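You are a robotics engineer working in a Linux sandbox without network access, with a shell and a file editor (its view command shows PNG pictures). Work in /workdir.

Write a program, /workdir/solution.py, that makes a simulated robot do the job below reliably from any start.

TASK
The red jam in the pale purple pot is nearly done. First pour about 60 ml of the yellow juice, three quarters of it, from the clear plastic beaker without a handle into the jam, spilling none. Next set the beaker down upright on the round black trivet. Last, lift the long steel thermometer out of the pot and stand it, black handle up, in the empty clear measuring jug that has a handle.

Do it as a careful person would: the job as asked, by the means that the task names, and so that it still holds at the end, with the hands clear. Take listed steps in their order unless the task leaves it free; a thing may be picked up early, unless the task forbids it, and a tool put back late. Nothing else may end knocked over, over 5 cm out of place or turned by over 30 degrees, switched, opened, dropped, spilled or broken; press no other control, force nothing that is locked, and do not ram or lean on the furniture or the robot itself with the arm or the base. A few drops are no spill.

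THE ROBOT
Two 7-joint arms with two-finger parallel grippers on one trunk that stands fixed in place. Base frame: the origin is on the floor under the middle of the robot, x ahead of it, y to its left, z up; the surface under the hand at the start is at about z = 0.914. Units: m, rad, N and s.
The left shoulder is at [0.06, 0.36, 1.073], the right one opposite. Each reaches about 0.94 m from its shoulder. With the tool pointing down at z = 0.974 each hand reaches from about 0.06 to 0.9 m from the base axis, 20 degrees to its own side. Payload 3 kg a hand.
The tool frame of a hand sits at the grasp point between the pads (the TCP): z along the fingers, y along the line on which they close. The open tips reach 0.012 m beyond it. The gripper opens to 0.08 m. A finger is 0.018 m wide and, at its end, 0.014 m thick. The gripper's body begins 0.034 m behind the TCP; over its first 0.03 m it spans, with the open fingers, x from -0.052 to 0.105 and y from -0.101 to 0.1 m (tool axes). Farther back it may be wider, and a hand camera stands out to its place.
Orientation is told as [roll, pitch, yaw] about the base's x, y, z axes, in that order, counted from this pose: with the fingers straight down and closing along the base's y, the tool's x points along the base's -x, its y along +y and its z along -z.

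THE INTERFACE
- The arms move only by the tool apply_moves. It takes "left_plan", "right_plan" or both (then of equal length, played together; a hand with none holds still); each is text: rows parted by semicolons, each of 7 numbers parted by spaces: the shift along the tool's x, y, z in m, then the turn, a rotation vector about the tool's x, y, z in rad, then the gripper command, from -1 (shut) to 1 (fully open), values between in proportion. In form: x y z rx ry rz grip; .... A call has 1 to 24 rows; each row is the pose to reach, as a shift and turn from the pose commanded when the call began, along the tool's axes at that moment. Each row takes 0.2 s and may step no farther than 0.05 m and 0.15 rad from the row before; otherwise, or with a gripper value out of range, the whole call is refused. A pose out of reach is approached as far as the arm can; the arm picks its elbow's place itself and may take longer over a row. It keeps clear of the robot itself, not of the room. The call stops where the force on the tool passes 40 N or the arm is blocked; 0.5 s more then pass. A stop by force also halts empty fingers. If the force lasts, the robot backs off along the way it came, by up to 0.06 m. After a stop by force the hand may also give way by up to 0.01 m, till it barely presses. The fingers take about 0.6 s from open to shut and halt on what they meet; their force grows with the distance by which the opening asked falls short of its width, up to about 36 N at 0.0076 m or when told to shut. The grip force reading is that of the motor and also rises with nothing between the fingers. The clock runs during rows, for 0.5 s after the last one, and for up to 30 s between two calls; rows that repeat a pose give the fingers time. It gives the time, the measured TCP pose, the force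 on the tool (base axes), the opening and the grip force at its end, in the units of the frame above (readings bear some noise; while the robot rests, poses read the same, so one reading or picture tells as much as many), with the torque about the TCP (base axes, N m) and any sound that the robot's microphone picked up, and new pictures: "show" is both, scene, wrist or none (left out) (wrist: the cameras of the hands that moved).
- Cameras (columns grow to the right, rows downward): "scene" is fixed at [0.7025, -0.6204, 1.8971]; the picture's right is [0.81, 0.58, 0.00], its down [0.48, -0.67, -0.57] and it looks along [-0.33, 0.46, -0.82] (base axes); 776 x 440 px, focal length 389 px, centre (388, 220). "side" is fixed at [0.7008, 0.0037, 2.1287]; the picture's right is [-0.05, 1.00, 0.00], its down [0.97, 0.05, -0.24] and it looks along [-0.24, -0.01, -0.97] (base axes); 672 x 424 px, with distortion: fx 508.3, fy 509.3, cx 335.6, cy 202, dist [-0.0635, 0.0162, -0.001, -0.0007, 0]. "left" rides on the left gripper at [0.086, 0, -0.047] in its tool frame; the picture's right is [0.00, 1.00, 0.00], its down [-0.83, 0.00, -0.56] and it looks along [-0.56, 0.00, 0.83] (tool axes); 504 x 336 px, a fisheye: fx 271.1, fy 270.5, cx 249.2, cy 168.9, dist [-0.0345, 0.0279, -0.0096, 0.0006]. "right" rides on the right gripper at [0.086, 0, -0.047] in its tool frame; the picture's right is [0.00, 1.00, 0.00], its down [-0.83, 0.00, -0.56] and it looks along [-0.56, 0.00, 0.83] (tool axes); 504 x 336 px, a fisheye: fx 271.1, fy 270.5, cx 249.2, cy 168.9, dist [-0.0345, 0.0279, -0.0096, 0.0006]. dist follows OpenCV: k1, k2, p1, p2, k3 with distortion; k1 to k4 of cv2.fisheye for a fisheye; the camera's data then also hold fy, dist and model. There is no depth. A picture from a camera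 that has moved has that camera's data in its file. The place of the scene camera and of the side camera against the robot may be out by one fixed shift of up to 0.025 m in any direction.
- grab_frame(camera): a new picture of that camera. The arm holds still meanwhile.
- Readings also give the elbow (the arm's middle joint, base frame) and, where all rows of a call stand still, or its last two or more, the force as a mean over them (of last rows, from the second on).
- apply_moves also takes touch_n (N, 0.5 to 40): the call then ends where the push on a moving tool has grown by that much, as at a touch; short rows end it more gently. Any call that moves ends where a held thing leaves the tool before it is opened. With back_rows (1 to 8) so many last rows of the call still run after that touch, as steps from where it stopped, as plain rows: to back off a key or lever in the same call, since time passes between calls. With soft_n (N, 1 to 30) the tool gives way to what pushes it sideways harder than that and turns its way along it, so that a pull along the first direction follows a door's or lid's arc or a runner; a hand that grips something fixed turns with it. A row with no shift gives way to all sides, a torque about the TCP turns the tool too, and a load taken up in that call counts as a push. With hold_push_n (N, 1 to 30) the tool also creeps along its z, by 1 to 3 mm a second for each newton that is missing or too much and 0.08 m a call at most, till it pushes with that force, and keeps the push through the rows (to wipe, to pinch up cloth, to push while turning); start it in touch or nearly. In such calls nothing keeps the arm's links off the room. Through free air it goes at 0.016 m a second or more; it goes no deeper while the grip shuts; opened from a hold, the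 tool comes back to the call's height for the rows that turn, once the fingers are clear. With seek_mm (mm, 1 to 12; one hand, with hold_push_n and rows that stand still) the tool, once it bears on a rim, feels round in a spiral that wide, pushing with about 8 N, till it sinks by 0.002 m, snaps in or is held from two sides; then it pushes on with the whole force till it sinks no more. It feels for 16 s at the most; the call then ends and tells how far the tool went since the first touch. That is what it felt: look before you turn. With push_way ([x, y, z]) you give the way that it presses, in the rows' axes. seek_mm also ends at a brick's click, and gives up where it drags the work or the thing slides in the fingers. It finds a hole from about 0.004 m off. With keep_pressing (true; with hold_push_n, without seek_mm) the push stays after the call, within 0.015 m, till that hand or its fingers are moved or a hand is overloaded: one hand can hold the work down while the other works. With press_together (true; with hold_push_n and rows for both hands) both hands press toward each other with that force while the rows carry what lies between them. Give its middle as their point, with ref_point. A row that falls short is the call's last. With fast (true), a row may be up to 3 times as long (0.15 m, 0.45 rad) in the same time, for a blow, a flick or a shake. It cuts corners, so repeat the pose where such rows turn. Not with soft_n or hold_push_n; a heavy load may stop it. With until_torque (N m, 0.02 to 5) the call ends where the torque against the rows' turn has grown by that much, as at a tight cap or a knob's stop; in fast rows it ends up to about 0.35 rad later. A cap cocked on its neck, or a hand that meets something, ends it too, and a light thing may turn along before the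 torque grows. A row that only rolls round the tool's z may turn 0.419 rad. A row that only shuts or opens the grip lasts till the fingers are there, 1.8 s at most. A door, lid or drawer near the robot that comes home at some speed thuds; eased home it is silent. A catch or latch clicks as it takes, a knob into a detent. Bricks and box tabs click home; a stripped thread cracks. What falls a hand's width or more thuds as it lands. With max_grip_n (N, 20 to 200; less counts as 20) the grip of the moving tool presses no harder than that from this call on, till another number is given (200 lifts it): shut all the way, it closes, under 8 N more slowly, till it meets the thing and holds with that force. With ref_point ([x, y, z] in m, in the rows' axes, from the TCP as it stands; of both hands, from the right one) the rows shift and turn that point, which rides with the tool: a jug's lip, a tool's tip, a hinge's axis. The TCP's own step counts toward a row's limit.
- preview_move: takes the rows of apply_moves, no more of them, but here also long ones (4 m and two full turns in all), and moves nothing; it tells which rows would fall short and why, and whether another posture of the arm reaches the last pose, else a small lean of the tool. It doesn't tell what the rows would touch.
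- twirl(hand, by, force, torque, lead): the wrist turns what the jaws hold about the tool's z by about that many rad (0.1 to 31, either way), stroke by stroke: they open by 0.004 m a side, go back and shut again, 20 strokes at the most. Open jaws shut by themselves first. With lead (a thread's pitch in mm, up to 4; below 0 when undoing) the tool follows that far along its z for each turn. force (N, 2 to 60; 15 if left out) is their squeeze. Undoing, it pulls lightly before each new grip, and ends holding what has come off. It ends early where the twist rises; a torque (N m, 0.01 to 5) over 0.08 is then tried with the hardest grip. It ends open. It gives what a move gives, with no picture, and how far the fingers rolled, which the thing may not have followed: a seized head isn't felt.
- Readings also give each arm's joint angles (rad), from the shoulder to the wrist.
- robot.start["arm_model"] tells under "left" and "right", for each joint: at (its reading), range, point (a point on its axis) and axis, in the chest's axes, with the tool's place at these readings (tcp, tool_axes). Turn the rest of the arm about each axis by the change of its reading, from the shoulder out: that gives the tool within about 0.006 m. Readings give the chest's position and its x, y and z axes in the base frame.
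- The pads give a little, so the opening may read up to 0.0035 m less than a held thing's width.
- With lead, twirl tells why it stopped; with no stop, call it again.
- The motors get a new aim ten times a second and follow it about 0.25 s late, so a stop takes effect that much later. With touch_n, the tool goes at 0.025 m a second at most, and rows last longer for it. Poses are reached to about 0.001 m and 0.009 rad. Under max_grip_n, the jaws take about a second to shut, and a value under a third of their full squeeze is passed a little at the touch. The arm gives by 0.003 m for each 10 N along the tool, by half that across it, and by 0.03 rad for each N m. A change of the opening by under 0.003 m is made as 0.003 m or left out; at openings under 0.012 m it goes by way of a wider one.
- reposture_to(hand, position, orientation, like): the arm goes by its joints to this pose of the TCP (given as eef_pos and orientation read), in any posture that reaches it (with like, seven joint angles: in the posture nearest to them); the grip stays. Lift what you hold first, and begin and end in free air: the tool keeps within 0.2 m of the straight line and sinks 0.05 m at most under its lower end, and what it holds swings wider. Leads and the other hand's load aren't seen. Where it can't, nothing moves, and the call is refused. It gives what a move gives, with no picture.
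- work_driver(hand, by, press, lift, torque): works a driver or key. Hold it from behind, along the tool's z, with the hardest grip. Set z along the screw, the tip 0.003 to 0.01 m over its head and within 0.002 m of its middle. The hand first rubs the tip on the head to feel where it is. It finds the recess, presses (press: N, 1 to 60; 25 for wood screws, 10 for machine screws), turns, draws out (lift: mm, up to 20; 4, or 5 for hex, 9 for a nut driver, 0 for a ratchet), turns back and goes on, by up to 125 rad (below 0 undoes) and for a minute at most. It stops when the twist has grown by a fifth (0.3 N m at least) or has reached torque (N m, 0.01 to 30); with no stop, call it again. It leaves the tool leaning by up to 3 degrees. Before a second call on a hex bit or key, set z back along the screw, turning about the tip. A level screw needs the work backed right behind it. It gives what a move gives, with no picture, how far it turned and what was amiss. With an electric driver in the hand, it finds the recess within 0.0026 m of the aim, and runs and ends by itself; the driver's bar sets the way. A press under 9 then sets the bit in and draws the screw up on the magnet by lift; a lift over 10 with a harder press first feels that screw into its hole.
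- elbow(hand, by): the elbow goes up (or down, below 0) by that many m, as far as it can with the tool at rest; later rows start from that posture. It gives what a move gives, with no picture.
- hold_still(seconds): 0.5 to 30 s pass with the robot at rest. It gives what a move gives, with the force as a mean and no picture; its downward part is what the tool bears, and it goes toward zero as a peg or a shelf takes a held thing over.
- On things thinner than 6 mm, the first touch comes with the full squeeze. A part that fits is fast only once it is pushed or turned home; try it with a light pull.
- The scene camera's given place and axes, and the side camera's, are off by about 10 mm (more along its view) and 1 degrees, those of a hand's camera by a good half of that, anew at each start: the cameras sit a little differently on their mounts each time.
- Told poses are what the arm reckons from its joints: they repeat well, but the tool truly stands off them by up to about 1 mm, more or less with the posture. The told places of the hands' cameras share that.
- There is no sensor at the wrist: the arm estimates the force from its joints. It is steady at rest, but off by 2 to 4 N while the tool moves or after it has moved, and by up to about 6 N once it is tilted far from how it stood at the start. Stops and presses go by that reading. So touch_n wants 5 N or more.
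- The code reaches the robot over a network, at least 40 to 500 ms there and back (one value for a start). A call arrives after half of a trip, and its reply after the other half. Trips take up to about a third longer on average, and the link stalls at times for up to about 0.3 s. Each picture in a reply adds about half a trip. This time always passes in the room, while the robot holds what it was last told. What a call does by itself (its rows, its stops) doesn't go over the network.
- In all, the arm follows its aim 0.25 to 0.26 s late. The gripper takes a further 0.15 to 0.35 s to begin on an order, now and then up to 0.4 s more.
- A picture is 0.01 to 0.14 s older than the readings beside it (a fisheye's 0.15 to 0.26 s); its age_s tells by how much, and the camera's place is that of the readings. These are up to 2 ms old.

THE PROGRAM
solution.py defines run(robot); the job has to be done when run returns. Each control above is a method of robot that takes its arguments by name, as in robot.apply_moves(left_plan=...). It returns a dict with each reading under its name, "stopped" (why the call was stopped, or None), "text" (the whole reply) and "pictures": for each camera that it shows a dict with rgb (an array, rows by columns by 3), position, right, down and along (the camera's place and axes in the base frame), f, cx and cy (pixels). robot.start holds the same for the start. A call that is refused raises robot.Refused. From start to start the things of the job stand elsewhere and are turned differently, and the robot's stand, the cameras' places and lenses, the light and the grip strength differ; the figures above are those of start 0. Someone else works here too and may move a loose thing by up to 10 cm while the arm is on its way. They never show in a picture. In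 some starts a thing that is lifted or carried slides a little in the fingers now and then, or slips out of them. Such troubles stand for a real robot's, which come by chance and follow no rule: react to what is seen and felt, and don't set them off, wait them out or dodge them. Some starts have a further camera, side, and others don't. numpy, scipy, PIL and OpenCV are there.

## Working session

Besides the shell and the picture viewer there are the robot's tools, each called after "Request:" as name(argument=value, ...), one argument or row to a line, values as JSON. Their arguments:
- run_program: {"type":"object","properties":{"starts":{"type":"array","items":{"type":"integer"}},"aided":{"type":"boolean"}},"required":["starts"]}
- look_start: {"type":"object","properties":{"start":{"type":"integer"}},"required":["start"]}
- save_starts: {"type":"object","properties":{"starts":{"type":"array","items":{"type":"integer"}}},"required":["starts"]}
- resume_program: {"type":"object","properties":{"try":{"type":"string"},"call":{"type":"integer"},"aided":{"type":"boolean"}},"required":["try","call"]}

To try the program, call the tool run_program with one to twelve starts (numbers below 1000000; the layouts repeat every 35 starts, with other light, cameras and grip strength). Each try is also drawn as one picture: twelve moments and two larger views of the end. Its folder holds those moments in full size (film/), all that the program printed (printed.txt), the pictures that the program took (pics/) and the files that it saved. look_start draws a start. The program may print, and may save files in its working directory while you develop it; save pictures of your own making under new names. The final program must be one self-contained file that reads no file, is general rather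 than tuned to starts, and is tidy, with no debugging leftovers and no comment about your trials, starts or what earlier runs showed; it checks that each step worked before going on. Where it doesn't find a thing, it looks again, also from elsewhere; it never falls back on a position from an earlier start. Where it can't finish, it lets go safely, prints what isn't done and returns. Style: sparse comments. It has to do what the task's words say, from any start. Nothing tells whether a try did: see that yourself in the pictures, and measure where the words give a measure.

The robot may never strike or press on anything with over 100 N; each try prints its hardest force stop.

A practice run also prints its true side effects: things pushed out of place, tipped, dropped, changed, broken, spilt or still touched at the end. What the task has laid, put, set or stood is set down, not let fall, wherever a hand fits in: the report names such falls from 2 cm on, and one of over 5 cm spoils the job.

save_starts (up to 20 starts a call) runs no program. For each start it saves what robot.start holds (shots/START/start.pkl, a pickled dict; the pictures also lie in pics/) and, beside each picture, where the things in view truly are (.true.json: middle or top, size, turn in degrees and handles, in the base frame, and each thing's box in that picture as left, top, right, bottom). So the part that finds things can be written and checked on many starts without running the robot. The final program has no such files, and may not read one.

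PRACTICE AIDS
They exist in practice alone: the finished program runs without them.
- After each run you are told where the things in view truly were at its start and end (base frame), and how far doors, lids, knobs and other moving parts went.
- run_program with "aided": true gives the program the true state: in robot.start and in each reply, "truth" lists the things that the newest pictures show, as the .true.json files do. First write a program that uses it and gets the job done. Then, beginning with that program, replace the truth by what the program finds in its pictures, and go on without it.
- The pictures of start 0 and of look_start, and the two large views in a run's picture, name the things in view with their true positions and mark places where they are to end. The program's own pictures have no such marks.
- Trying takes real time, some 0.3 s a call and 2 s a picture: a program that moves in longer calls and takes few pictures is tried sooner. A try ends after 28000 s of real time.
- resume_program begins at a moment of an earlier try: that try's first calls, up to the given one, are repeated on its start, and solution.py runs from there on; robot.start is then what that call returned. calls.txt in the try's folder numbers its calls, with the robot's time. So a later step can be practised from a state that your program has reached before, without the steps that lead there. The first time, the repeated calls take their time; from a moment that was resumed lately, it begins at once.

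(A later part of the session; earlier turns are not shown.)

```bash
cd /workdir; wc -l parts/*; cat parts/e_job.py
```

```text
    81 parts/a_base.py
   124 parts/b_view.py
    85 parts/base0.py
   164 parts/c_find.py
    93 parts/c_fit.py
    75 parts/c_juice.py
    13 parts/consts.py
   292 parts/d_motion.py
   377 parts/e_job.py
    33 parts/exp1.py
    61 parts/exp2.py
    15 parts/exp3.py
    44 parts/exp4.py
    92 parts/fit0.py
    78 parts/harness.py
    14 parts/hook_rest.py
    15 parts/hook_spat.py
   300 parts/job_aided.py
    56 parts/kin0.py
   129 parts/vis0.py
  2141 total


def pinched(sign):
    """The beaker's pose in the tool frame when the fingers pinch its wall; its x points to them."""
    slant = turn([0, np.arctan(BEAKER_FLARE), 0])
    R = slant @ np.array([[0.0, sign, 0.0], [sign, 0.0, 0.0], [0.0, 0.0, -1.0]])
    return inverse((np.array([PINCH_RADIUS, 0, PINCH_HEIGHT]), R))


def tipped(lip, way, lean):
    """The beaker's pose when it leans that way with its lip at, or while nothing flows above, the given point."""
    axes = turn(UP * (way + np.pi)) @ turn([0, -lean, 0])
    lift = BEAKER_HEIGHT * max(np.cos(lean + 6 * DEG) - np.cos(72 * DEG), 0)
    return lip + UP * lift - axes @ [-beaker_radius(BEAKER_HEIGHT), 0, BEAKER_HEIGHT], axes


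def from_above(height, distance):
    return lambda place: [[view_pose(place + UP * height, distance, yaw, 86)] for yaw in range(-150, 151, 30)]


BEAKER_BALLS = np.array([(*p, 0.009) for h in (0.008, 0.094) for p in ring(UP * h, beaker_radius(h) - 0.004, 8)]
                        + [(0, 0, h, 0.038) for h in (0.038, 0.064)])
THERMOMETER_BALLS = np.array([(a, 0.004, h, 0.014) for a in (-0.016, 0.016) for h in np.linspace(-0.152, 0.06, 9)])


class Job:
    def __init__(self, robot):
        room = self.room = Room()
        self.left, self.right = Arm(robot, "left", room), Arm(robot, "right", room)
        self.left.other, self.right.other = self.right, self.left
        self.pot = Round(room, "pot", POT_CIRCLES, POT_REACH, POT_HEIGHT, 0.22)
        self.beaker = Round(room, "beaker", beaker_circles(JUICE_ML), 0.045, BEAKER_HEIGHT, 0.2)
        self.trivet = Round(room, "trivet", TRIVET_CIRCLES, TRIVET_RADIUS, TRIVET_HEIGHT, 0.25)
        self.jug = Round(room, "jug", JUG_CIRCLES, JUG_REACH, JUG_HEIGHT, 0.33)
        self.thermometer, self.juice, self.start = None, JUICE_ML, None

    def survey(self):
        room, views = self.room, {"left": [], "right": []}
        room.level = TOP + 0.336
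        for arm in (self.left, self.right):
            arm.go(np.array([min(arm.p[0], 0.45), arm.p[1], 1.34]))
        outer = [(0.42, 0.48, 1.31, 0, 76), (0.42, 0.46, 1.31, -75, 50)]
        inner = [(0.45, 0.14, 1.33, 0, 72), (0.42, 0.2, 1.33, 60, 62)]
        for arm, stops in ((self.left, outer[::-1]), (self.right, inner + outer), (self.left, inner)):
            for x, y, z, yaw, dip in stops:
                arm.travel([[(np.array([x, arm.sign * y, z]), view_pose(np.zeros(3), 0, arm.sign * yaw, dip)[1])]])
                views[arm.side].append(arm.look())
        for arm in (self.left, self.right):
            arm.fix = find_mount(views[arm.side])
        views = views["left"] + views["right"]
        room.edge = find_edge(views)
        for thing in (self.pot, self.beaker, self.trivet, self.jug):
            thing.put(thing.search(views)[0])
        if not self.note_pot(views):
            self.find_pot(self.right)
        room.level = TOP

    def note_pot(self, views):
        """Finds the pot and what stands in it."""
        if not self.pot.find(views, self.pot.place, LAST_ROW):
            return False
        pose, score = find_clipped(views, self.pot.place)
        self.room.rods["spatula"] = (*find_spatula(views, self.pot.place), 0.02)
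        if score > 0.6:
            self.note_thermometer(pose)
        return score > 0.6

    def note_thermometer(self, pose):
        self.thermometer = middle, F = pose
        self.room.rods["thermometer"] = (middle - 0.06 * F[:, 2], middle + 0.145 * F[:, 2], 0.036)

    def find_pot(self, arm):
        for yaws in ((0, 60), (-60, 120), (30, -30)):
            views = []
            for yaw in yaws:
                arm.travel([[view_pose(self.pot.place + UP * 0.12, d, arm.sign * -yaw + off, dip)]
                            for d in (0.42, 0.48) for off in (0, -20, 20) for dip in (60, 75)])
                views.append(arm.look())
            if self.note_pot(views) or self.pot.find(views) and self.note_pot(views):
                return
        raise Trouble("the pot with the thermometer wasn't found")

    def sight(self, arm, thing, poses, lowest=FINGER_ROW, **travel):
        """Goes to one of poses(place) and finds the thing from there; follows it if it stands elsewhere."""
        guess = thing.place
        others = list(ring(guess, 0.1, 4)) + [np.array([self.room.edge + x, arm.sign * y, thing.level])
                                              for x in (0.12, 0.25) for y in (0.2, 0.4, 0.58)]
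        for _ in range(14):
            try:
                i = arm.travel(poses(guess), **travel)
                views = [arm.look()]
            except NoWay:
                views = []
            if views and (thing.find(views, guess, lowest) or thing.find(views, None, lowest)):
                if apart(thing.place, guess) < 0.012:
                    return i, guess
                guess = thing.place
            elif others:
                guess = others.pop(0)
            else:
                break
        raise Trouble("the %s wasn't found" % thing.name)

    def take_beaker(self):
        arm, beaker = self.left, self.beaker
        beaker.circles, held = beaker_circles(self.juice), pinched(arm.sign)
        ways = np.arange(0, 360, 15) * DEG
        for _ in range(5):
            arm.jaws(PINCH_GAP)
            self.sight(arm, beaker, from_above(0.03, 0.25))
            if apart(beaker.place, self.trivet.place) < TRIVET_RADIUS and beaker.level == TOP:
                beaker.level = TOP + TRIVET_HEIGHT
                beaker.put(at_height(beaker.place, beaker.level))
            grasps = [chained((beaker.place, turn(UP * way)), inverse(held)) for way in ways]
            options = [[(p - 0.06 * R[:, 2], R), (p, R), (p + UP * 0.06, R)] for p, R in grasps]
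            above, grasp, lifted = options[arm.travel(options, 0.3 * np.maximum(np.cos(ways), 0), near=("beaker",))]
            if not beaker.stays([arm.look()], 0.006):
                continue
            if arm.go(*grasp, step=0.005, touch_n=8) and beaker.stays([arm.look()], 0.008):
                arm.jaws(0)
                if 0.001 < arm.width < 0.009:
                    arm.hold(held, BEAKER_BALLS)
                    del self.room.drums["beaker"]
                    arm.go(*lifted, step=0.012)
                    return
                arm.jaws(PINCH_GAP)
            arm.go(*above, step=0.015)
        raise Trouble("the beaker couldn't be grasped")

    def read_juice(self, doubt, view=None):
        """Measures the juice in the held beaker, and notes how the beaker lies in the fingers."""
        arm, readings = self.left, []
        for _ in range(3):
            ml, held, share = gauge(view or arm.look(1.0), (arm.at, arm.axes), pinched(arm.sign), self.juice, doubt)
            view = None
            if share > 0.4:
                readings.append(ml)
                arm.hold(held, BEAKER_BALLS)
                if share > 0.5 and abs(ml - self.juice) < 4:
                    break
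        if readings:
            self.juice = np.median(readings)

    def tip(self, spout, start, end, spin=0.06):
        arm = self.left
        if not arm.follow([arm.carrying(*tipped(*spout, lean)) for lean in np.linspace(start, end, 7)], spin=spin):
            raise Trouble("the beaker couldn't be tipped")

    def over_pot(self):
        """Brings the beaker over the jam, as upright as the arm's reach allows, and leans it, not yet pouring.
        Gives the point for its lip with the way it leans, and the lean at which it came."""
        arm, pot = self.left, self.pot
        plans = [(shift + UP * h, way, lean) for way in np.arange(0, 360, 15) * DEG for lean in CARRY_LEANS
                 for shift in [np.zeros(3), *ring(np.zeros(3), 0.035, 6)] for h in (0.06, 0.085, 0.12)]
        for _ in range(4):
            towards = bearing(arm.chain.point[0] - pot.place)
            spatula = np.linspace(0.025, 0.12, 10)[:, None] * heading(bearing(self.room.rods["spatula"][0] - pot.place))
            costs = [4 * p[2] + 4 * np.hypot(*p[:2]) + 0.1 * (1 - np.cos(way - towards)) + 1.5 * lean ** 2
                     + 15 * max(0.045 - apart(p + 0.02 * heading(way), spatula.T).min(), 0) for p, way, lean in plans]
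            rim = pot.place + UP * POT_HEIGHT
            options = [[arm.carrying(*tipped(rim + p, way, a)) for a in (lean, READ_LEAN, 65 * DEG, 85 * DEG)] for p, way, lean in plans]
            p, way, lean = plans[arm.travel(options, costs, keep=120)]
            spout = rim + p, way
            self.tip(spout, lean, READ_LEAN)
            views = [arm.look(), arm.other.look()]
            if pot.stays(views, 0.012):
                return spout, lean
            self.tip(spout, READ_LEAN, lean)
            if not self.note_pot(views):
                self.find_pot(arm.other)
        raise Trouble("the pot doesn't stay in its place")

    def pour(self):
        if not self.left.held:
            self.take_beaker()
        spout, carried = self.over_pot()
        self.read_juice(20)
        if self.start is None:
            self.start = self.juice
        keep = self.start * (1 - POUR_SHARE)
        lean, bias, spare = READ_LEAN, 0.0, 0.5
        for _ in range(5):
            if self.juice < keep + 5:
                break
            first, last = tip_angle(self.juice) + bias - 7 * DEG, tip_angle(keep + spare) + bias
            self.tip(spout, lean, first)
            self.tip(spout, first, last, 0.015)
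            self.juice, lean = keep + spare, 52 * DEG
            self.left.rest(2.5)
            self.tip(spout, last, lean)
            self.read_juice(20)
            bias, spare = np.clip(last - tip_angle(self.juice), -5 * DEG, 5 * DEG), 2
        self.tip(spout, lean, carried)
        if abs(self.juice - keep) > 12:
            raise Trouble("%.0f ml were poured" % (self.start - self.juice))

    def lower(self, arm, pose, slack):
        """Lowers the held thing to the pose till it bears on something; tells whether it did so at about that height."""
        arm.go(*raised(pose, slack), step=0.01, touch_n=8)
        for push in (5, 7):
            if arm.go(*raised(pose, -0.01), step=0.002, touch_n=push):
                return False
            if arm.at[2] - pose[0][2] < 0.005:
                break
        return arm.at[2] - pose[0][2] < slack

    def uprights(self, place, height):
        poses = [self.left.carrying(place + UP * height, turn(UP * way)) for way in np.arange(0, 360, 20) * DEG]
        return [[raised(pose, 0.07), raised(pose, 0.012)] for pose in poses]

    def leave_beaker(self, place):
        arm = self.left
        arm.release(PINCH_GAP)
        arm.go(arm.p - 0.07 * arm.R[:, 2], step=0.015)
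        self.beaker.level, self.beaker.circles = place[2], beaker_circles(self.juice)
        self.beaker.put(place)

    def set_beaker_down(self):
        arm, beaker, trivet = self.left, self.beaker, self.trivet
        for _ in range(4):
            if not arm.held:
                self.take_beaker()
            i, place = self.sight(arm, trivet, lambda p: self.uprights(p, TRIVET_HEIGHT), LAST_ROW, near=("trivet",))
            self.read_juice(1)
            above, near = self.uprights(trivet.place, TRIVET_HEIGHT)[i]
            if not self.lower(arm, raised(near, -0.012), 0.025):
                arm.go(*above, step=0.015)
                continue
            self.leave_beaker(trivet.place + UP * TRIVET_HEIGHT)
            self.sight(arm, beaker, from_above(0.03, 0.25))
            if trivet.find([arm.look()], trivet.place) and apart(beaker.place, trivet.place) < 0.04:
                self.park(arm)
                return
        raise Trouble("the beaker doesn't stand on the trivet")

    def inspect_thermometer(self):
        """Looks at the thermometer on the rim from two sides and fits its handle."""
        arm, views = self.right, []
        middle, F = self.thermometer
        angles = [(yaw, dip) for yaw in range(-120, 121, 15) for dip in (30, 45, 60)]
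        for side in (-30, 30):
            costs = [abs(wrap(2 * ((yaw - side) * DEG - bearing(F[:, 1])))) + 0.01 * abs(dip - 40) for yaw, dip in angles]
            arm.travel([[view_pose(middle + 0.1 * F[:, 2], 0.24, *angle)] for angle in angles], costs, keep=30)
            views.append(arm.look())
        if not self.note_pot(views):
            self.find_pot(arm)
            return False
        pose, shares = fit_handle(views, self.thermometer, (8, 5, 3, 2))
        self.note_thermometer(pose)
        return min(shares) > 0.3 and max(shares) > 0.5

    def take_thermometer(self):
        arm = self.right
        slants = [(slant * DEG, way) for slant in (50, 60, 70, 80) for way in (1, -1)]
        for _ in range(5):
            arm.jaws(0.08)
            if not self.inspect_thermometer():
                continue
            middle, F = self.thermometer
            _, out, up = F.T
            options = []
            for slant, way in slants:
                x, z = up * np.sin(slant) + way * out * np.cos(slant), way * out * np.sin(slant) - up * np.cos(slant)
                p, R = middle + GRIP_HEIGHT * up - 0.002 * z, np.stack([x, np.cross(z, x), z], 1)
                options.append([(p - 0.06 * z, R), (p, R), (p + 0.055 * up, R),
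                                (at_height(p - 0.09 * out, TOP + 0.431), turn(np.cross(up, UP)) @ R)])
            costs = [0.23 * abs(slant - 60 * DEG) + 0.1 * (way < 0) for slant, way in slants]
            before, grasp, unclipped, lifted = options[arm.travel(options, costs, near=("thermometer",))]
            pose, shares = fit_handle([arm.look()], self.thermometer, (8, 5, 3, 2))
            if shares[0] < 0.3 or np.linalg.norm(pose[0] - middle + GRIP_HEIGHT * (pose[1][:, 2] - up)) > 0.007:
                continue
            if arm.go(*grasp, step=0.005, touch_n=7):
                arm.jaws(0)
                if 0.03 < arm.width < 0.046:
                    arm.hold(chained(inverse(grasp), self.thermometer), THERMOMETER_BALLS)
                    if arm.go(*unclipped, step=0.008) and arm.go(*lifted):
                        del self.room.rods["thermometer"]
                        return
                    raise Trouble("the thermometer doesn't come out of the pot")
                arm.jaws(0.08)
            arm.go(*before, step=0.01)
        raise Trouble("the thermometer couldn't be grasped")

    def hanging(self, foot, yaw, lean):
        """The hand's pose with the thermometer's foot there, its face towards yaw and its handle leaning that way."""
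        axes = turn(UP * (yaw + np.pi / 2)) @ turn([lean, 0, 0])
        return self.right.carrying(foot + FOOT_DEPTH * axes[:, 2], axes)

    def facing_jug(self, place):
        """Poses with the thermometer in the hand from which the camera sees the jug past it."""
        options = []
        for yaw in np.arange(0, 360, 15) * DEG:
            for height in (0.44, 0.49):
                R = self.hanging(place, yaw, -15 * DEG * np.sign(self.right.held[1][2, 1]))[1]
                ray = R @ CAMERA_AXES @ [0, -0.15, 1]
                options.append([(place + UP * 0.07 + ray * height / ray[2] - R @ CAMERA_AT, R)])
        return options

    def stand_in(self, vessel, shift):
        """Lowers the thermometer into the vessel, `shift` beside its middle, leans it a little towards the rim and lets go."""
        arm, yaws, options = self.right, np.arange(0, 360, 15) * DEG, []
        for yaw in yaws:
            poses = [self.hanging(vessel.place + UP * (JUG_FLOOR + height) + (shift + ahead) * heading(yaw), yaw, lean * DEG)
                     for height, ahead, lean in ((vessel.height + 0.04, 0, 0), (0.1, 0, 0), (0.035, 0.021, 8.5))]
            # The open fingers go a little lower before they draw back, to pass under the tie on the loop.
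            p, R = raised(poses[-1], -0.047)
            back = -0.06 * unit(R[:, 2] * [1, 1, 0])
            options.append(poses + [(p, R), (p + back, R), (p + 2 * back + UP * 0.04, R)])
        above, inside, leaning, low, *away = options[arm.travel(options, 0.15 * np.abs(np.cos(yaws)), near=(vessel.name,), empty=3)]
        if arm.go(*inside, step=0.005, touch_n=7) and arm.go(*leaning, step=0.015) and self.lower(arm, raised(leaning, -0.035), 0.028):
            arm.release(0.05)
            arm.go(*low, step=0.005)
            arm.jaws(0.08)
            arm.follow(away, 0.01)
            self.room.rods["thermometer"] = (at_height(low[0], TOP + 0.12), low[0] + UP * 0.04, 0.05)
            return True
        arm.follow([inside, above] if arm.p[2] < inside[0][2] else [above], 0.015)
        return False

    def in_jug(self):
        """Checks that the black handle stands over the jug."""
        arm, jug = self.right, self.jug
        for yaw in (None, 0, -60, 60):
            if yaw is not None:
                arm.travel([[view_pose(jug.place + UP * 0.26, 0.26, yaw + off, dip)] for off in (0, -20, 20) for dip in (35, 50)])
            pose, shares = find_leaning([arm.look()], jug, 0.038, 0.046, 0.004)
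            if shares[0] > 0.4:
                self.note_thermometer(pose)
                return True
        return False

    def stand_thermometer(self):
        arm, jug = self.right, self.jug
        if not arm.held:
            self.sight(arm, jug, from_above(0.07, 0.3))
            self.take_thermometer()
        for shift in (0, 0, 0.025, -0.025):
            self.sight(arm, jug, self.facing_jug, 200)
            if self.stand_in(jug, shift):
                if not self.in_jug():
                    raise Trouble("the thermometer isn't seen standing in the jug")
                return self.park(arm)
        raise Trouble("the thermometer couldn't be lowered into the jug")

    def park(self, arm):
        places = [np.array([0.36, 0.5, 1.33]) if arm is self.left else at_height(arm.p - 0.05 * arm.R[:, 2], 1.35)]
        places += [np.array([0.33, arm.sign * y, 1.36]) for y in (0.2, 0.35)]
        arm.travel([[(p, DOWN if k or arm is self.left else arm.R)] for k, p in enumerate(places)], [0, 1, 1])

    def put_back(self):
        """Sets down what the hands still hold: the beaker where it stood, the thermometer in the pot."""
        arm, place = self.left, self.beaker.place
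        if arm.held:
            axis = (arm.R @ arm.held[1])[:, 2]
            arm.go(arm.p + UP * 0.04, turn(unit(np.cross(axis, UP) + 1e-9) * np.arccos(min(axis[2], 1))) @ arm.R, spin=0.05)
            options = self.uprights(place, 0)
            if self.lower(arm, raised(options[arm.travel(options, near=("trivet",))][1], -0.012), 0.04):
                self.leave_beaker(place)
                self.park(arm)
        if self.right.held and self.stand_in(self.pot, 0.075):
            self.park(self.right)


def run(robot):
    job = Job(robot)
    steps = [("finding the things", job.survey), ("pouring the juice", job.pour),
             ("setting the beaker on the trivet", job.set_beaker_down), ("standing the thermometer in the jug", job.stand_thermometer)]
    for k, (name, step) in enumerate(steps):
        try:
            step()
        except (Trouble, Slipped, robot.Refused) as trouble:
            print("Not done: %s (%s)." % (", ".join(s[0] for s in steps[k:]), trouble))
            try:
                job.put_back()
            except (Trouble, Slipped, robot.Refused) as trouble:
                print("What the hand holds couldn't be set down (%s)." % trouble)
            return
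```

```bash
cd /workdir; cat parts/a_base.py parts/consts.py parts/d_motion.py; cat mklib.sh build_dev.sh; cat parts/harness.py
```

```text
import cv2
import numpy as np
from scipy.optimize import brentq, least_squares
from scipy.spatial.transform import Rotation

TOP = 0.914
UP = np.array([0.0, 0.0, 1.0])
DOWN = np.diag([-1.0, 1.0, -1.0])
DEG = np.pi / 180
CAMERA_AT = np.array([0.086, 0.0, -0.047])
CAMERA_AXES = np.array([[0.0, -0.82703, -0.56216], [1.0, 0.0, 0.0], [0.0, -0.56216, 0.82703]])


class Trouble(Exception):
    """A step did not work."""


class NoWay(Trouble):
    """No free way to the pose was found."""


class Slipped(Exception):
    """The held thing has left the fingers."""


def unit(v):
    v = np.asarray(v, float)
    return v / np.linalg.norm(v, axis=-1, keepdims=True)


def turn(v):
    v = np.array(v, float)
    return Rotation.from_rotvec(v.reshape(-1, 3)).as_matrix().reshape(v.shape + (3,))


def rotvec(R):
    return Rotation.from_matrix(R.reshape(-1, 3, 3)).as_rotvec().reshape(R.shape[:-1])


def heading(a):
    return np.stack([np.cos(a), np.sin(a), 0 * np.asarray(a, float)], -1)


def bearing(v):
    return np.arctan2(v[..., 1], v[..., 0])


def wrap(a):
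    return (a + np.pi) % (2 * np.pi) - np.pi


def at_height(p, z):
    return np.array([p[0], p[1], z])


def apart(a, b):
    return np.hypot(a[0] - b[0], a[1] - b[1])


def ring(middle, radius, n=90):
    return np.asarray(middle) + radius * heading(np.arange(n) * 2 * np.pi / n)


def chained(a, b):
    return a[0] + a[1] @ b[0], a[1] @ b[1]


def inverse(pose):
    return -pose[1].T @ pose[0], pose[1].T


def raised(pose, height):
    return pose[0] + UP * height, pose[1]


def view_pose(target, distance, yaw, dip):
    """The hand's pose that has its camera look at the target."""
    along = heading(yaw * DEG) * np.cos(dip * DEG) - UP * np.sin(dip * DEG)
    right = heading((yaw + 90) * DEG)
    R = np.stack([right, np.cross(along, right), along], 1) @ CAMERA_AXES.T
    return target - distance * along - R @ CAMERA_AT, R

JUICE_ML, POUR_SHARE = 80.0, 0.75
CLUTTER_BACK, CLUTTER_UP, CUPBOARD_BACK, CUPBOARD_UP, SIDE_LIMIT = 0.35, 0.1, 0.41, 0.465, 0.79
POT_HEIGHT, POT_REACH = 0.122, 0.186
BEAKER_HEIGHT, BEAKER_FLOOR, BEAKER_BORE, BEAKER_FLARE = 0.102, 0.002, 0.0337, 0.085
PINCH_HEIGHT, PINCH_RADIUS, PINCH_GAP, LIP_HEAD = 0.077, 0.0393, 0.044, 0.0023
TRIVET_RADIUS, TRIVET_HEIGHT = 0.09, 0.018
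JUG_HEIGHT, JUG_FLOOR, JUG_REACH = 0.145, 0.004, 0.11
CLIP_RADIUS, CLIP_HEIGHT, CLIP_LEAN = 0.1328, 0.1668, 8 * DEG
FOOT_DEPTH, GRIP_HEIGHT, LOOP_RADIUS = 0.1635, 0.111, 0.0046
CARRY_LEANS, READ_LEAN = np.array([10, 25, 38]) * DEG, 45 * DEG
LEAST_GAP, BARRED = 0.008, 100.0
FINGER_ROW, LAST_ROW = 246, 332


class Chain:
    """Kinematics of one arm, for many postures at once."""

    def __init__(self, model, chest):
        self.q0 = np.array(model["at"])
        self.low, self.high = np.array(model["range"]).T
        self.point = P = np.array(model["point"]) + chest
        self.axis = A = unit(model["axis"])
        self.tcp = np.array(model["tcp"]) + chest
        self.tool = Rotation.from_matrix(np.array(model["tool_axes"]).T).as_matrix()
        self.cross = [np.cross(np.eye(3), a) for a in A]
        back = np.sign((P[3] - P[4]) @ A[4]) * A[4]
        balls = [(2, P[2], 0.08), (2, (P[1] + P[2]) / 2, 0.075), (3, P[3], 0.09)]
        balls += [(4, P[4] + back * s, 0.065) for s in (0.08, 0.16, 0.24, 0.32)]
        balls += [(4, P[4] + back * s + A[5] * k, 0.055) for s in (0, 0.08, 0.16) for k in (-0.07, 0.07)]
        balls += [(5, P[5], 0.065), (5, (P[5] + self.tcp - 0.21 * self.tool[:, 2]) / 2, 0.065)]
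        self.links, self.radii = [b[:2] for b in balls], np.array([b[2] for b in balls])

    def forward(self, q):
        R, t = np.tile(np.eye(3), (len(q), 1, 1)), np.zeros((len(q), 3))
        frames, points, axes = [], [], []
        for i, K in enumerate(self.cross):
            points.append(R @ self.point[i] + t)
            axes.append(R @ self.axis[i])
            a = (q[:, i] - self.q0[i])[:, None, None]
            R = R @ (np.eye(3) + np.sin(a) * K + (1 - np.cos(a)) * (K @ K))
            t = points[-1] - R @ self.point[i]
            frames.append((R, t))
        p, axes = R @ self.tcp + t, np.stack(axes, 2)
        J = np.concatenate([np.cross(axes, p[:, :, None] - np.stack(points, 2), axis=1), 0.25 * axes], 1)
        return p, R @ self.tool, J, frames

    def body(self, frames):
        return np.stack([frames[i][0] @ c + frames[i][1] for i, c in self.links], 1)

    def track(self, q, p, R, rounds=3):
        """Moves the postures q on to nearby poses; gives the postures, the misses and the links' balls."""
        for k in range(rounds + 1):
            at, axes, J, frames = self.forward(q)
            miss = np.concatenate([p - at, 0.25 * rotvec(R @ axes.transpose(0, 2, 1))], 1)
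            if k == rounds:
                return q, np.linalg.norm(miss, axis=1), self.body(frames)
            solver = J.transpose(0, 2, 1) @ np.linalg.inv(J @ J.transpose(0, 2, 1) + 2e-4 * np.eye(6))
            away = 0.15 * (np.maximum(self.low + 0.3 - q, 0) - np.maximum(q - self.high + 0.3, 0))
            step = away + (solver @ (miss - (J @ away[..., None])[..., 0])[..., None])[..., 0]
            q = np.clip(q + np.clip(step, -0.3, 0.3), self.low, self.high)

    def slack(self, q):
        return np.minimum(np.minimum(q - self.low, self.high - q).min(-1), q[..., 3] - 0.55)


class Room:
    """What the arms keep clear of: drums (middle of the top, radius), rods (two ends, radius), counter and cupboard."""

    def __init__(self):
        self.edge, self.level = 0.24, TOP
        self.drums, self.rods = {}, {}

    def gap(self, points, radii, skip=()):
        x, y, z = np.moveaxis(points, -1, 0)
        gaps = np.maximum(z - self.level, self.edge - 0.04 - x)
        gaps = np.minimum(gaps, np.maximum(self.edge + CLUTTER_BACK - x, z - TOP - CLUTTER_UP))
        gaps = np.minimum(gaps, np.maximum(self.edge + CUPBOARD_BACK - x, TOP + CUPBOARD_UP - z))
        gaps = np.minimum(gaps, SIDE_LIMIT - np.abs(y))
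        for name, (top, radius) in self.drums.items():
            if name not in skip:
                out, over = np.hypot(x - top[0], y - top[1]) - radius, z - top[2]
                gaps = np.minimum(gaps, np.hypot(np.maximum(out, 0), np.maximum(over, 0)) + np.minimum(np.maximum(out, over), 0))
        for name, (a, b, radius) in self.rods.items():
            if name not in skip:
                s = np.clip((points - a) @ (b - a) / ((b - a) @ (b - a) + 1e-9), 0, 1)
                gaps = np.minimum(gaps, np.linalg.norm(points - a - s[..., None] * (b - a), axis=-1) - radius)
        return (gaps - radii).min(-1)


def crowding(gap):
    return np.where(gap < LEAST_GAP, BARRED, 0) + 250 * np.maximum(0.045 - gap, 0) ** 2


def yaw_and_lean(R):
    """Splits an orientation into a turn about the vertical and a lean in the turned frame."""
    x, y, z, w = Rotation.from_matrix(R @ DOWN).as_quat()
    yaw = 2 * np.arctan2(z, w)
    return yaw, rotvec(turn(-UP * yaw) @ R @ DOWN)


def between(a, b, s):
    """Poses on the straight way from a to b."""
    s = np.asarray(s)[..., None]
    return a[0] + (b[0] - a[0]) * s, turn(rotvec(b[1] @ a[1].swapaxes(-1, -2)) * s) @ a[1]


def eased(poses, step, spin, ramp):
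    """Cuts the way through the poses into the rows of one or more calls, each of which starts and ends gently."""
    effort = [max(np.linalg.norm(b[0] - a[0]) / step, np.linalg.norm(rotvec(b[1] @ a[1].T)) / spin) + 1e-6
              for a, b in zip(poses, poses[1:])]
    run = np.r_[0, np.cumsum(effort)]
    speeds = [np.minimum(np.minimum(np.arange(n) + 1, n - np.arange(n)) / ramp, 1) for n in range(1, 25)]
    calls = int(run[-1] / speeds[-1].sum()) + 1
    shares = np.cumsum(np.tile(next(s for s in speeds if calls * s.sum() > run[-1]), calls))
    legs = np.interp(shares * run[-1] / shares[-1], run, np.arange(len(run))) * (1 - 1e-9)
    return [[between(poses[int(s)], poses[int(s) + 1], s % 1) for s in part] for part in legs.reshape(calls, -1)]


class Arm:
    def __init__(self, robot, side, room):
        self.robot, self.side, self.room = robot, side, room
        self.sign = 1 if side == "left" else -1
        self.chain = Chain(robot.start["arm_model"][side], np.array(robot.start["chest position"]))
        self.fix, self.grip, self.held, self.load, self.other = np.zeros(6), 1.0, None, [], None
        self.read(robot.start)
        self.p, self.R = self.at, self.axes

    def read(self, reply):
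        self.reply = reply
        self.at = np.array(reply[self.side + "_eef_pos"], float)
        self.axes = Rotation.from_euler("xyz", reply[self.side + "_orientation"]).as_matrix() @ DOWN
        self.width = reply[self.side + "_grip_width"]
        self.joints = np.array(reply[self.side + "_joint angles"], float)

    def check_load(self):
        if self.held and self.width < 0.001:
            self.held, self.load = None, []
            raise Slipped("it slipped out of the %s hand" % self.side)

    def hold(self, held, balls):
        """Notes a thing in the hand by its pose in the tool frame and the balls that cover it in its own."""
        self.held, self.load = held, [(*(held[0] + held[1] @ b[:3]), b[3]) for b in balls]

    def carrying(self, place, axes):
        """The hand's pose that brings the held thing to that pose."""
        return chained((place, axes), inverse(self.held))

    def release(self, *widths):
        self.held, self.load = None, []
        for width in widths:
            self.jaws(width)

    def hand(self):
        """Balls (x, y, z, radius) that cover the hand, in the tool frame."""
        balls = [(0, y, -0.064, 0.033) for y in (-0.075, -0.045, -0.015, 0.015, 0.045, 0.075)]
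        balls += [(-0.028, 0, -0.062, 0.03), (0.087, 0, -0.053, 0.026), (0.06, 0, -0.09, 0.025)]
        balls += [(0, 0, -0.125, 0.062), (0, 0, -0.17, 0.056), (0, 0, -0.225, 0.058)]
        for s in (-1, 1):
            balls += [(0, s * (self.width / 2 + 0.007), 0.002, 0.012), (0, s * (self.width / 2 + 0.015), -0.02, 0.014)]
        return balls

    def note_other(self):
        other = self.other
        elbow, wrist = other.chain.body(other.chain.forward(other.joints[None])[3])[0][[2, -2]]
        palm, camera = (other.at + other.axes @ c for c in ([0, 0, -0.06], CAMERA_AT))
        self.room.rods.update(forearm=(elbow, wrist, 0.12), wrist=(wrist, palm, 0.11), camera=(palm, camera, 0.04))

    def hand_gap(self, p, R, skip=(), loaded=True):
        balls = np.array(self.hand() + (self.load if loaded else []))
        return self.room.gap(p[..., None, :] + np.einsum("...ij,kj->...ki", R, balls[:, :3]), balls[:, 3], skip)

    def ways(self, goal, n):
        """Candidate ways from here to the goal pose, n poses each."""
        a, b = self.p, goal[0]
        shoulder = self.chain.point[0]
        (yaw0, lean0), (yaw1, lean1) = yaw_and_lean(self.R), yaw_and_lean(goal[1])
        swing = bearing(b - shoulder) - bearing(a - shoulder)
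        spins = wrap(yaw1 - yaw0) + np.array([0, -2 * np.pi, 2 * np.pi])
        middle = (self.chain.low[6] + self.chain.high[6]) / 2
        off = np.abs(self.joints[6] + self.sign * (spins - swing) - middle)
        spins = spins[off < max(3.4, off.min() + 0.01)]
        across = heading(bearing(b - a) + np.pi / 2)
        corners = [(a + (b - a) / 3, a + (b - a) * 2 / 3)]
        for z in sorted({max(a[2], b[2], h) for h in (0, 1.2, 1.28, 1.36, 1.42)}):
            c, d = at_height(a, z), at_height(b, z)
            corners += [(c, d)] + [(c, (c + d) / 2 + across * s) for s in (-0.2, -0.1, 0.1, 0.2) if z < 1.3]
            corners += [(c - [0.12, 0, 0], d - [0.12, 0, 0]), ((c + d) / 2, d)]
        corners += [((a + b) / 2 + across * s, b - goal[1][:, 2] * 0.1) for s in (-0.15, 0, 0.15)]
        s = np.arange(1, n + 1) / n
        lines = []
        for c, d in corners:
            points = np.array([a, c, d, b])
            run = np.r_[0, np.cumsum(np.linalg.norm(np.diff(points, axis=0), axis=1) + 0.01)]
            p = np.stack([np.interp(np.r_[0, s] * run[-1], run, points[:, k]) for k in range(3)], 1)
            for _ in range(4 if self.held else 1):
                p[1:-1] = (p[:-2] + 2 * p[1:-1] + p[2:]) / 4
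            lines.append((p[1:], run[-1]))
        for spin in spins:
            for begin, end in ((0, 1), (0.25, 0.75), (0, 0.5), (0.5, 1)):
                t = np.clip((s - begin) / (end - begin), 0, 1)[:, None]
                R = turn(UP * (yaw0 + spin * t)) @ turn(lean0 + (lean1 - lean0) * t) @ DOWN
                for p, length in lines:
                    yield p, R, length + 0.08 * abs(spin) + 0.03 * (end - begin < 1)

    def choose(self, options, costs=0.0, near=(), keep=24, empty=0):
        """The best of the options, each a list of poses: a free way to the first, then straight on through the rest.
        Things named in `near` may be touched after the first pose; the last `empty` poses are without the load.
        Gives the option's number and the way to its first pose."""
        self.note_other()
        P, R = (np.array([[pose[k] for pose in poses[:1] + poses] for poses in options])[:, :, None] for k in (0, 1))
        legs = between((P[:, :-1], R[:, :-1]), (P[:, 1:], R[:, 1:]), [0.25, 0.5, 0.75, 1])
        P, R = (part.reshape(len(options), -1, *part.shape[3:])[:, 3:] for part in legs)
        gaps = [self.hand_gap(P[:, k], R[:, k], near, k < P.shape[1] - 4 * empty) for k in range(P.shape[1])]
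        costs = crowding(np.min(gaps, 0)) + costs
        order = [i for i in np.argsort(costs) if costs[i] < BARRED / 2][:6 * keep]
        for k in range(0, len(order), keep):
            found = self.best_way([(i, P[i], R[i], costs[i]) for i in order[k:k + keep]], max(12, 300 // len(options)))
            if found:
                return found
        raise NoWay("the %s arm has no free way" % self.side)

    def best_way(self, tails, each, n=24):
        """Plays the most promising ways through with the arm's model, then has the robot confirm the best."""
        ease = np.maximum(LEAST_GAP + 0.03 - self.hand_gap(self.p, self.R), 0) * np.maximum(1 - np.arange(n) / 5, 0)
        picks = []
        for i, tail_p, tail_R, tail_cost in tails:
            p, R, cost = (np.array(part) for part in zip(*self.ways((tail_p[0], tail_R[0]), n)))
            cost = cost + tail_cost + crowding((self.hand_gap(p, R) + ease).min(1))
            picks += [(i, np.r_[p[k], tail_p], np.r_[R[k], tail_R], cost[k]) for k in np.argsort(cost)[:each]]
        index, p, R, cost = (np.array(part) for part in zip(*picks))
        q, slack, miss, gap = np.tile(self.joints, (len(p), 1)), 9.0, 0.0, 9.0
        for k in range(p.shape[1]):
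            q, off, body = self.chain.track(q, p[:, k], R[:, k])
            settle = max(1 - k / 6, 0)
            slack, miss = np.minimum(slack, self.chain.slack(q) + 0.3 * settle), np.maximum(miss, off)
            gap = np.minimum(gap, self.room.gap(body, self.chain.radii) + 0.05 * settle)
        cost = cost + crowding(gap - 0.005) + BARRED * (miss > 0.008) + 5 * np.maximum(0.4 - slack, 0) ** 2 + 2 * (slack < 0.06)
        for _ in range(40):
            k = cost.argmin()
            if cost[k] > BARRED / 2:
                break
            if self.reaches(p[k], R[k]):
                return index[k], list(zip(p[k, :n], R[k, :n]))
            cost = cost + np.exp(-np.linalg.norm(R - R[k], axis=(2, 3)).max(1) - 10 * np.linalg.norm(p - p[k], axis=2).max(1))
            cost[k] = np.inf
        return None

    def rows(self, poses):
        rows, spin = [], np.zeros(3)
        for p, R in poses:
            short = rotvec(self.R.T @ R)
            spin = min((short, short - 2 * np.pi * unit(short + 1e-12)), key=lambda v: np.linalg.norm(v - spin))
            rows.append(np.r_[self.R.T @ (p - self.p), spin, self.grip])
        return {self.side + "_plan": "; ".join(" ".join("%.5f" % v for v in row) for row in rows)}

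    def reaches(self, p, R):
        some = np.unique(np.linspace(1, len(p) - 1, 24).round().astype(int))
        try:
            return "fall short" not in self.robot.preview_move(**self.rows(zip(p[some], R[some])))["text"]
        except self.robot.Refused:
            return False

    def follow(self, poses, step=None, spin=None, tries=3, **options):
        """Goes through the poses, more gently with a load; tells whether the hand got to the end."""
        pace = (0.024, 0.09, 4) if self.held else (0.04, 0.13, 2)
        parts = eased([(self.p, self.R)] + list(poses), step or pace[0], spin or pace[1], pace[2])
        for k, rows in enumerate(parts):
            try:
                self.read(self.robot.apply_moves(**self.rows(rows), **options))
            except self.robot.Refused:
                # A call that breaks off may have moved the hand: go on from where it is.
                self.rest(0.5)
                self.p, self.R = self.at, self.axes
                done = np.argmin([np.linalg.norm(p - self.p) + 0.2 * np.linalg.norm(R - self.R) for p, R in rows])
                return tries > 0 and self.follow(sum(parts[k + 1:], rows[done:]), step, spin, tries - 1, **options)
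            short = self.reply["stopped"] or "out of reach" in self.reply["text"] or np.linalg.norm(self.at - rows[-1][0]) > 0.015
            self.p, self.R = (self.at, self.axes) if short else rows[-1]
            self.check_load()
            if short:
                return False
        return True

    def go(self, p, R=None, **options):
        return self.follow([(p, self.R if R is None else R)], **options)

    def travel(self, options, costs=0.0, **limits):
        """Goes to the first pose of the best option and gives that option's number."""
        for _ in range(3):
            i, way = self.choose(options, costs, **limits)
            if self.follow(way):
                return i
        raise Trouble("the %s arm was stopped on its way" % self.side)

    def jaws(self, width):
        self.grip = float(np.clip(width / 0.04 - 1, -1, 1))
        self.read(self.robot.apply_moves(**self.rows([(self.p, self.R)])))

    def rest(self, seconds):
        self.read(self.robot.hold_still(seconds=seconds))
        self.check_load()

    def look(self, seconds=0.5):
        self.rest(seconds)
        return View(self.robot.grab_frame(camera=self.side)["pictures"][self.side], self.fix)
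cat parts/a_base.py parts/consts.py parts/b_view.py parts/c_fit.py parts/c_juice.py parts/c_find.py parts/d_motion.py > lib.py
sh mklib.sh; cat lib.py parts/e_job.py parts/harness.py $1 > solution.py


# ---- dev harness ----
import json, traceback, time
_run = run
def run(robot):
    G = globals(); LOG = []; T = {}; J = {}; out = []
    def say(*a): print(*a, end="; ")
    def note(r):
        for t in r.get("truth", []) or []:
            old = T.setdefault(t["name"], {})
            if t["name"] in ("trivet", "measuring jug", "jam pot") or (t["name"] == "measuring beaker" and not J.get("took")):
                if "centre" in t and "centre" in old and np.linalg.norm(np.subtract(t["centre"], old["centre"])) > 0.008:
                    say("MOVED", t["name"], np.round(np.subtract(t["centre"], old["centre"]), 3), where())
            old.update(t)
    def where():
        return "/".join([f.name for f in traceback.extract_stack() if hasattr(Job, f.name) and f.name[0] != "_"])
    grab = robot.grab_frame
    def grab_frame(camera):
        r = grab(camera=camera); note(r)
        arm = getattr(J["job"], camera, None) or J["job"].left
        LOG.append(dict(tag=where(), side=camera, t=arm.reply["t"], p=arm.at.tolist(), R=arm.axes.tolist(), q=arm.joints.tolist(), width=arm.width, fix=arm.fix.tolist(),
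                        held=[h.tolist() for h in arm.held] if arm.held else None, truth=json.loads(json.dumps(T))))
        json.dump(LOG, open("log.json", "w"))
        t = T.get("measuring beaker" if camera == "left" else "jam thermometer")
        if arm.held and t and any(x["name"] == t["name"] for x in r.get("truth", [])):
            c = arm.axes.T @ (t["centre"] - arm.at)
            if camera in J and np.linalg.norm(c - J[camera]) > 0.0025:
                say("SLID", np.round((c - J[camera]) * 1000).astype(int))
            J[camera] = c
        return r
    robot.grab_frame = grab_frame
    moves = robot.apply_moves
    def apply_moves(**k):
        try: r = moves(**k)
        except robot.Refused as e: say("REFUSED", where(), str(e)[:40]); raise
        if r["stopped"] and not (where().endswith("lower") and "changed by" in r["stopped"]) or "heard" in r["text"] or "out of reach" in r["text"]:
            say("STOP", where(), round(r["t"], 1), str(r["stopped"])[:70], r["text"][r["text"].find("heard"):][:30] if "heard" in r["text"] else "", "oor" * ("out of reach" in r["text"]))
        return r
    robot.apply_moves = apply_moves
    init = Job.__init__
    def __init__(self, robot): init(self, robot); J["job"] = self
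    Job.__init__ = __init__
    def wrap_(owner, name, show):
        f = getattr(owner, name) if owner else G[name]
        def g(*a, **k):
            try: r = f(*a, **k)
            except Exception as e:
                say("EXC", name, type(e).__name__, str(e)[:60]); raise
            s = show(r, *a, **k)
            if s: say(s)
            return r
        if owner: setattr(owner, name, g)
        else: G[name] = g
    names = dict(pot="jam pot", beaker="measuring beaker", trivet="trivet", jug="measuring jug")
    def searched(r, self, views, near=None, lowest=0):
        t = T.get(names[self.name]); e = ""
        if t: e = "(%d)" % round(1000 * apart(r[0], t.get("top", t.get("centre"))))
        return "%s%.2f%s" % (self.name[0], r[1], e)
    wrap_(Round, "search", searched)
    wrap_(None, "gauge", lambda r, v, pose, held, *g: "ml %.1f %.2f z%d s%d" % (r[0], r[2], round(1000 * (r[1][0] - held[0])[2]), round(rotvec(r[1][1] @ held[1].T)[1] / DEG)))
    wrap_(None, "fit_handle", lambda r, *a: "loop %s" % np.round(r[1], 1) if "find_leaning" not in [f.name for f in traceback.extract_stack()] else None)
    wrap_(None, "find_leaning", lambda r, *a: "leaning %s %d/%d (%d)" % (np.round(r[1], 1), round(np.arccos(r[0][1][2, 2]) / DEG), T["jam thermometer"]["tilt"], 1000 * np.linalg.norm(r[0][0] - T["jam thermometer"]["centre"])) if T else None)
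    wrap_(Job, "over_pot", lambda r, self: "in%d" % round(r[1] / DEG))
    wrap_(None, "find_clipped", lambda r, *a: "clip %d %.1f" % (round(bearing(r[0][1][:, 1]) / DEG), r[1]))
    def held_(r, self, held, balls):
        if "read_juice" not in where(): J[self.side] = held[0] + held[1] @ ([0, 0, .051] if self.side == "left" else [-.004, .0058, 0])
    wrap_(Arm, "hold", held_)
    def took(r, self): J["took"] = True; return "w%.1f t%d\n" % (self.left.width * 1000, self.left.reply["t"])
    wrap_(Job, "take_beaker", took)
    wrap_(Job, "take_thermometer", lambda r, self: "w%.1f t%d" % (self.right.width * 1000, self.right.reply["t"]))
    wrap_(Job, "lower", lambda r, self, arm, pose, slack: "down %s %.0f" % (r, 1000 * (arm.at[2] - pose[0][2])))
    wrap_(Job, "pour", lambda r, self: "poured %.1f t%d\n" % (self.start - self.juice, self.left.reply["t"]))
    wrap_(Arm, "choose", lambda r, *a, **k: None)
    note(robot.start)
    if "HOOK" in G: HOOK(G, J, T)
    _run(robot)
    print("end t", round(max(J["job"].left.reply["t"], J["job"].right.reply["t"])))
```

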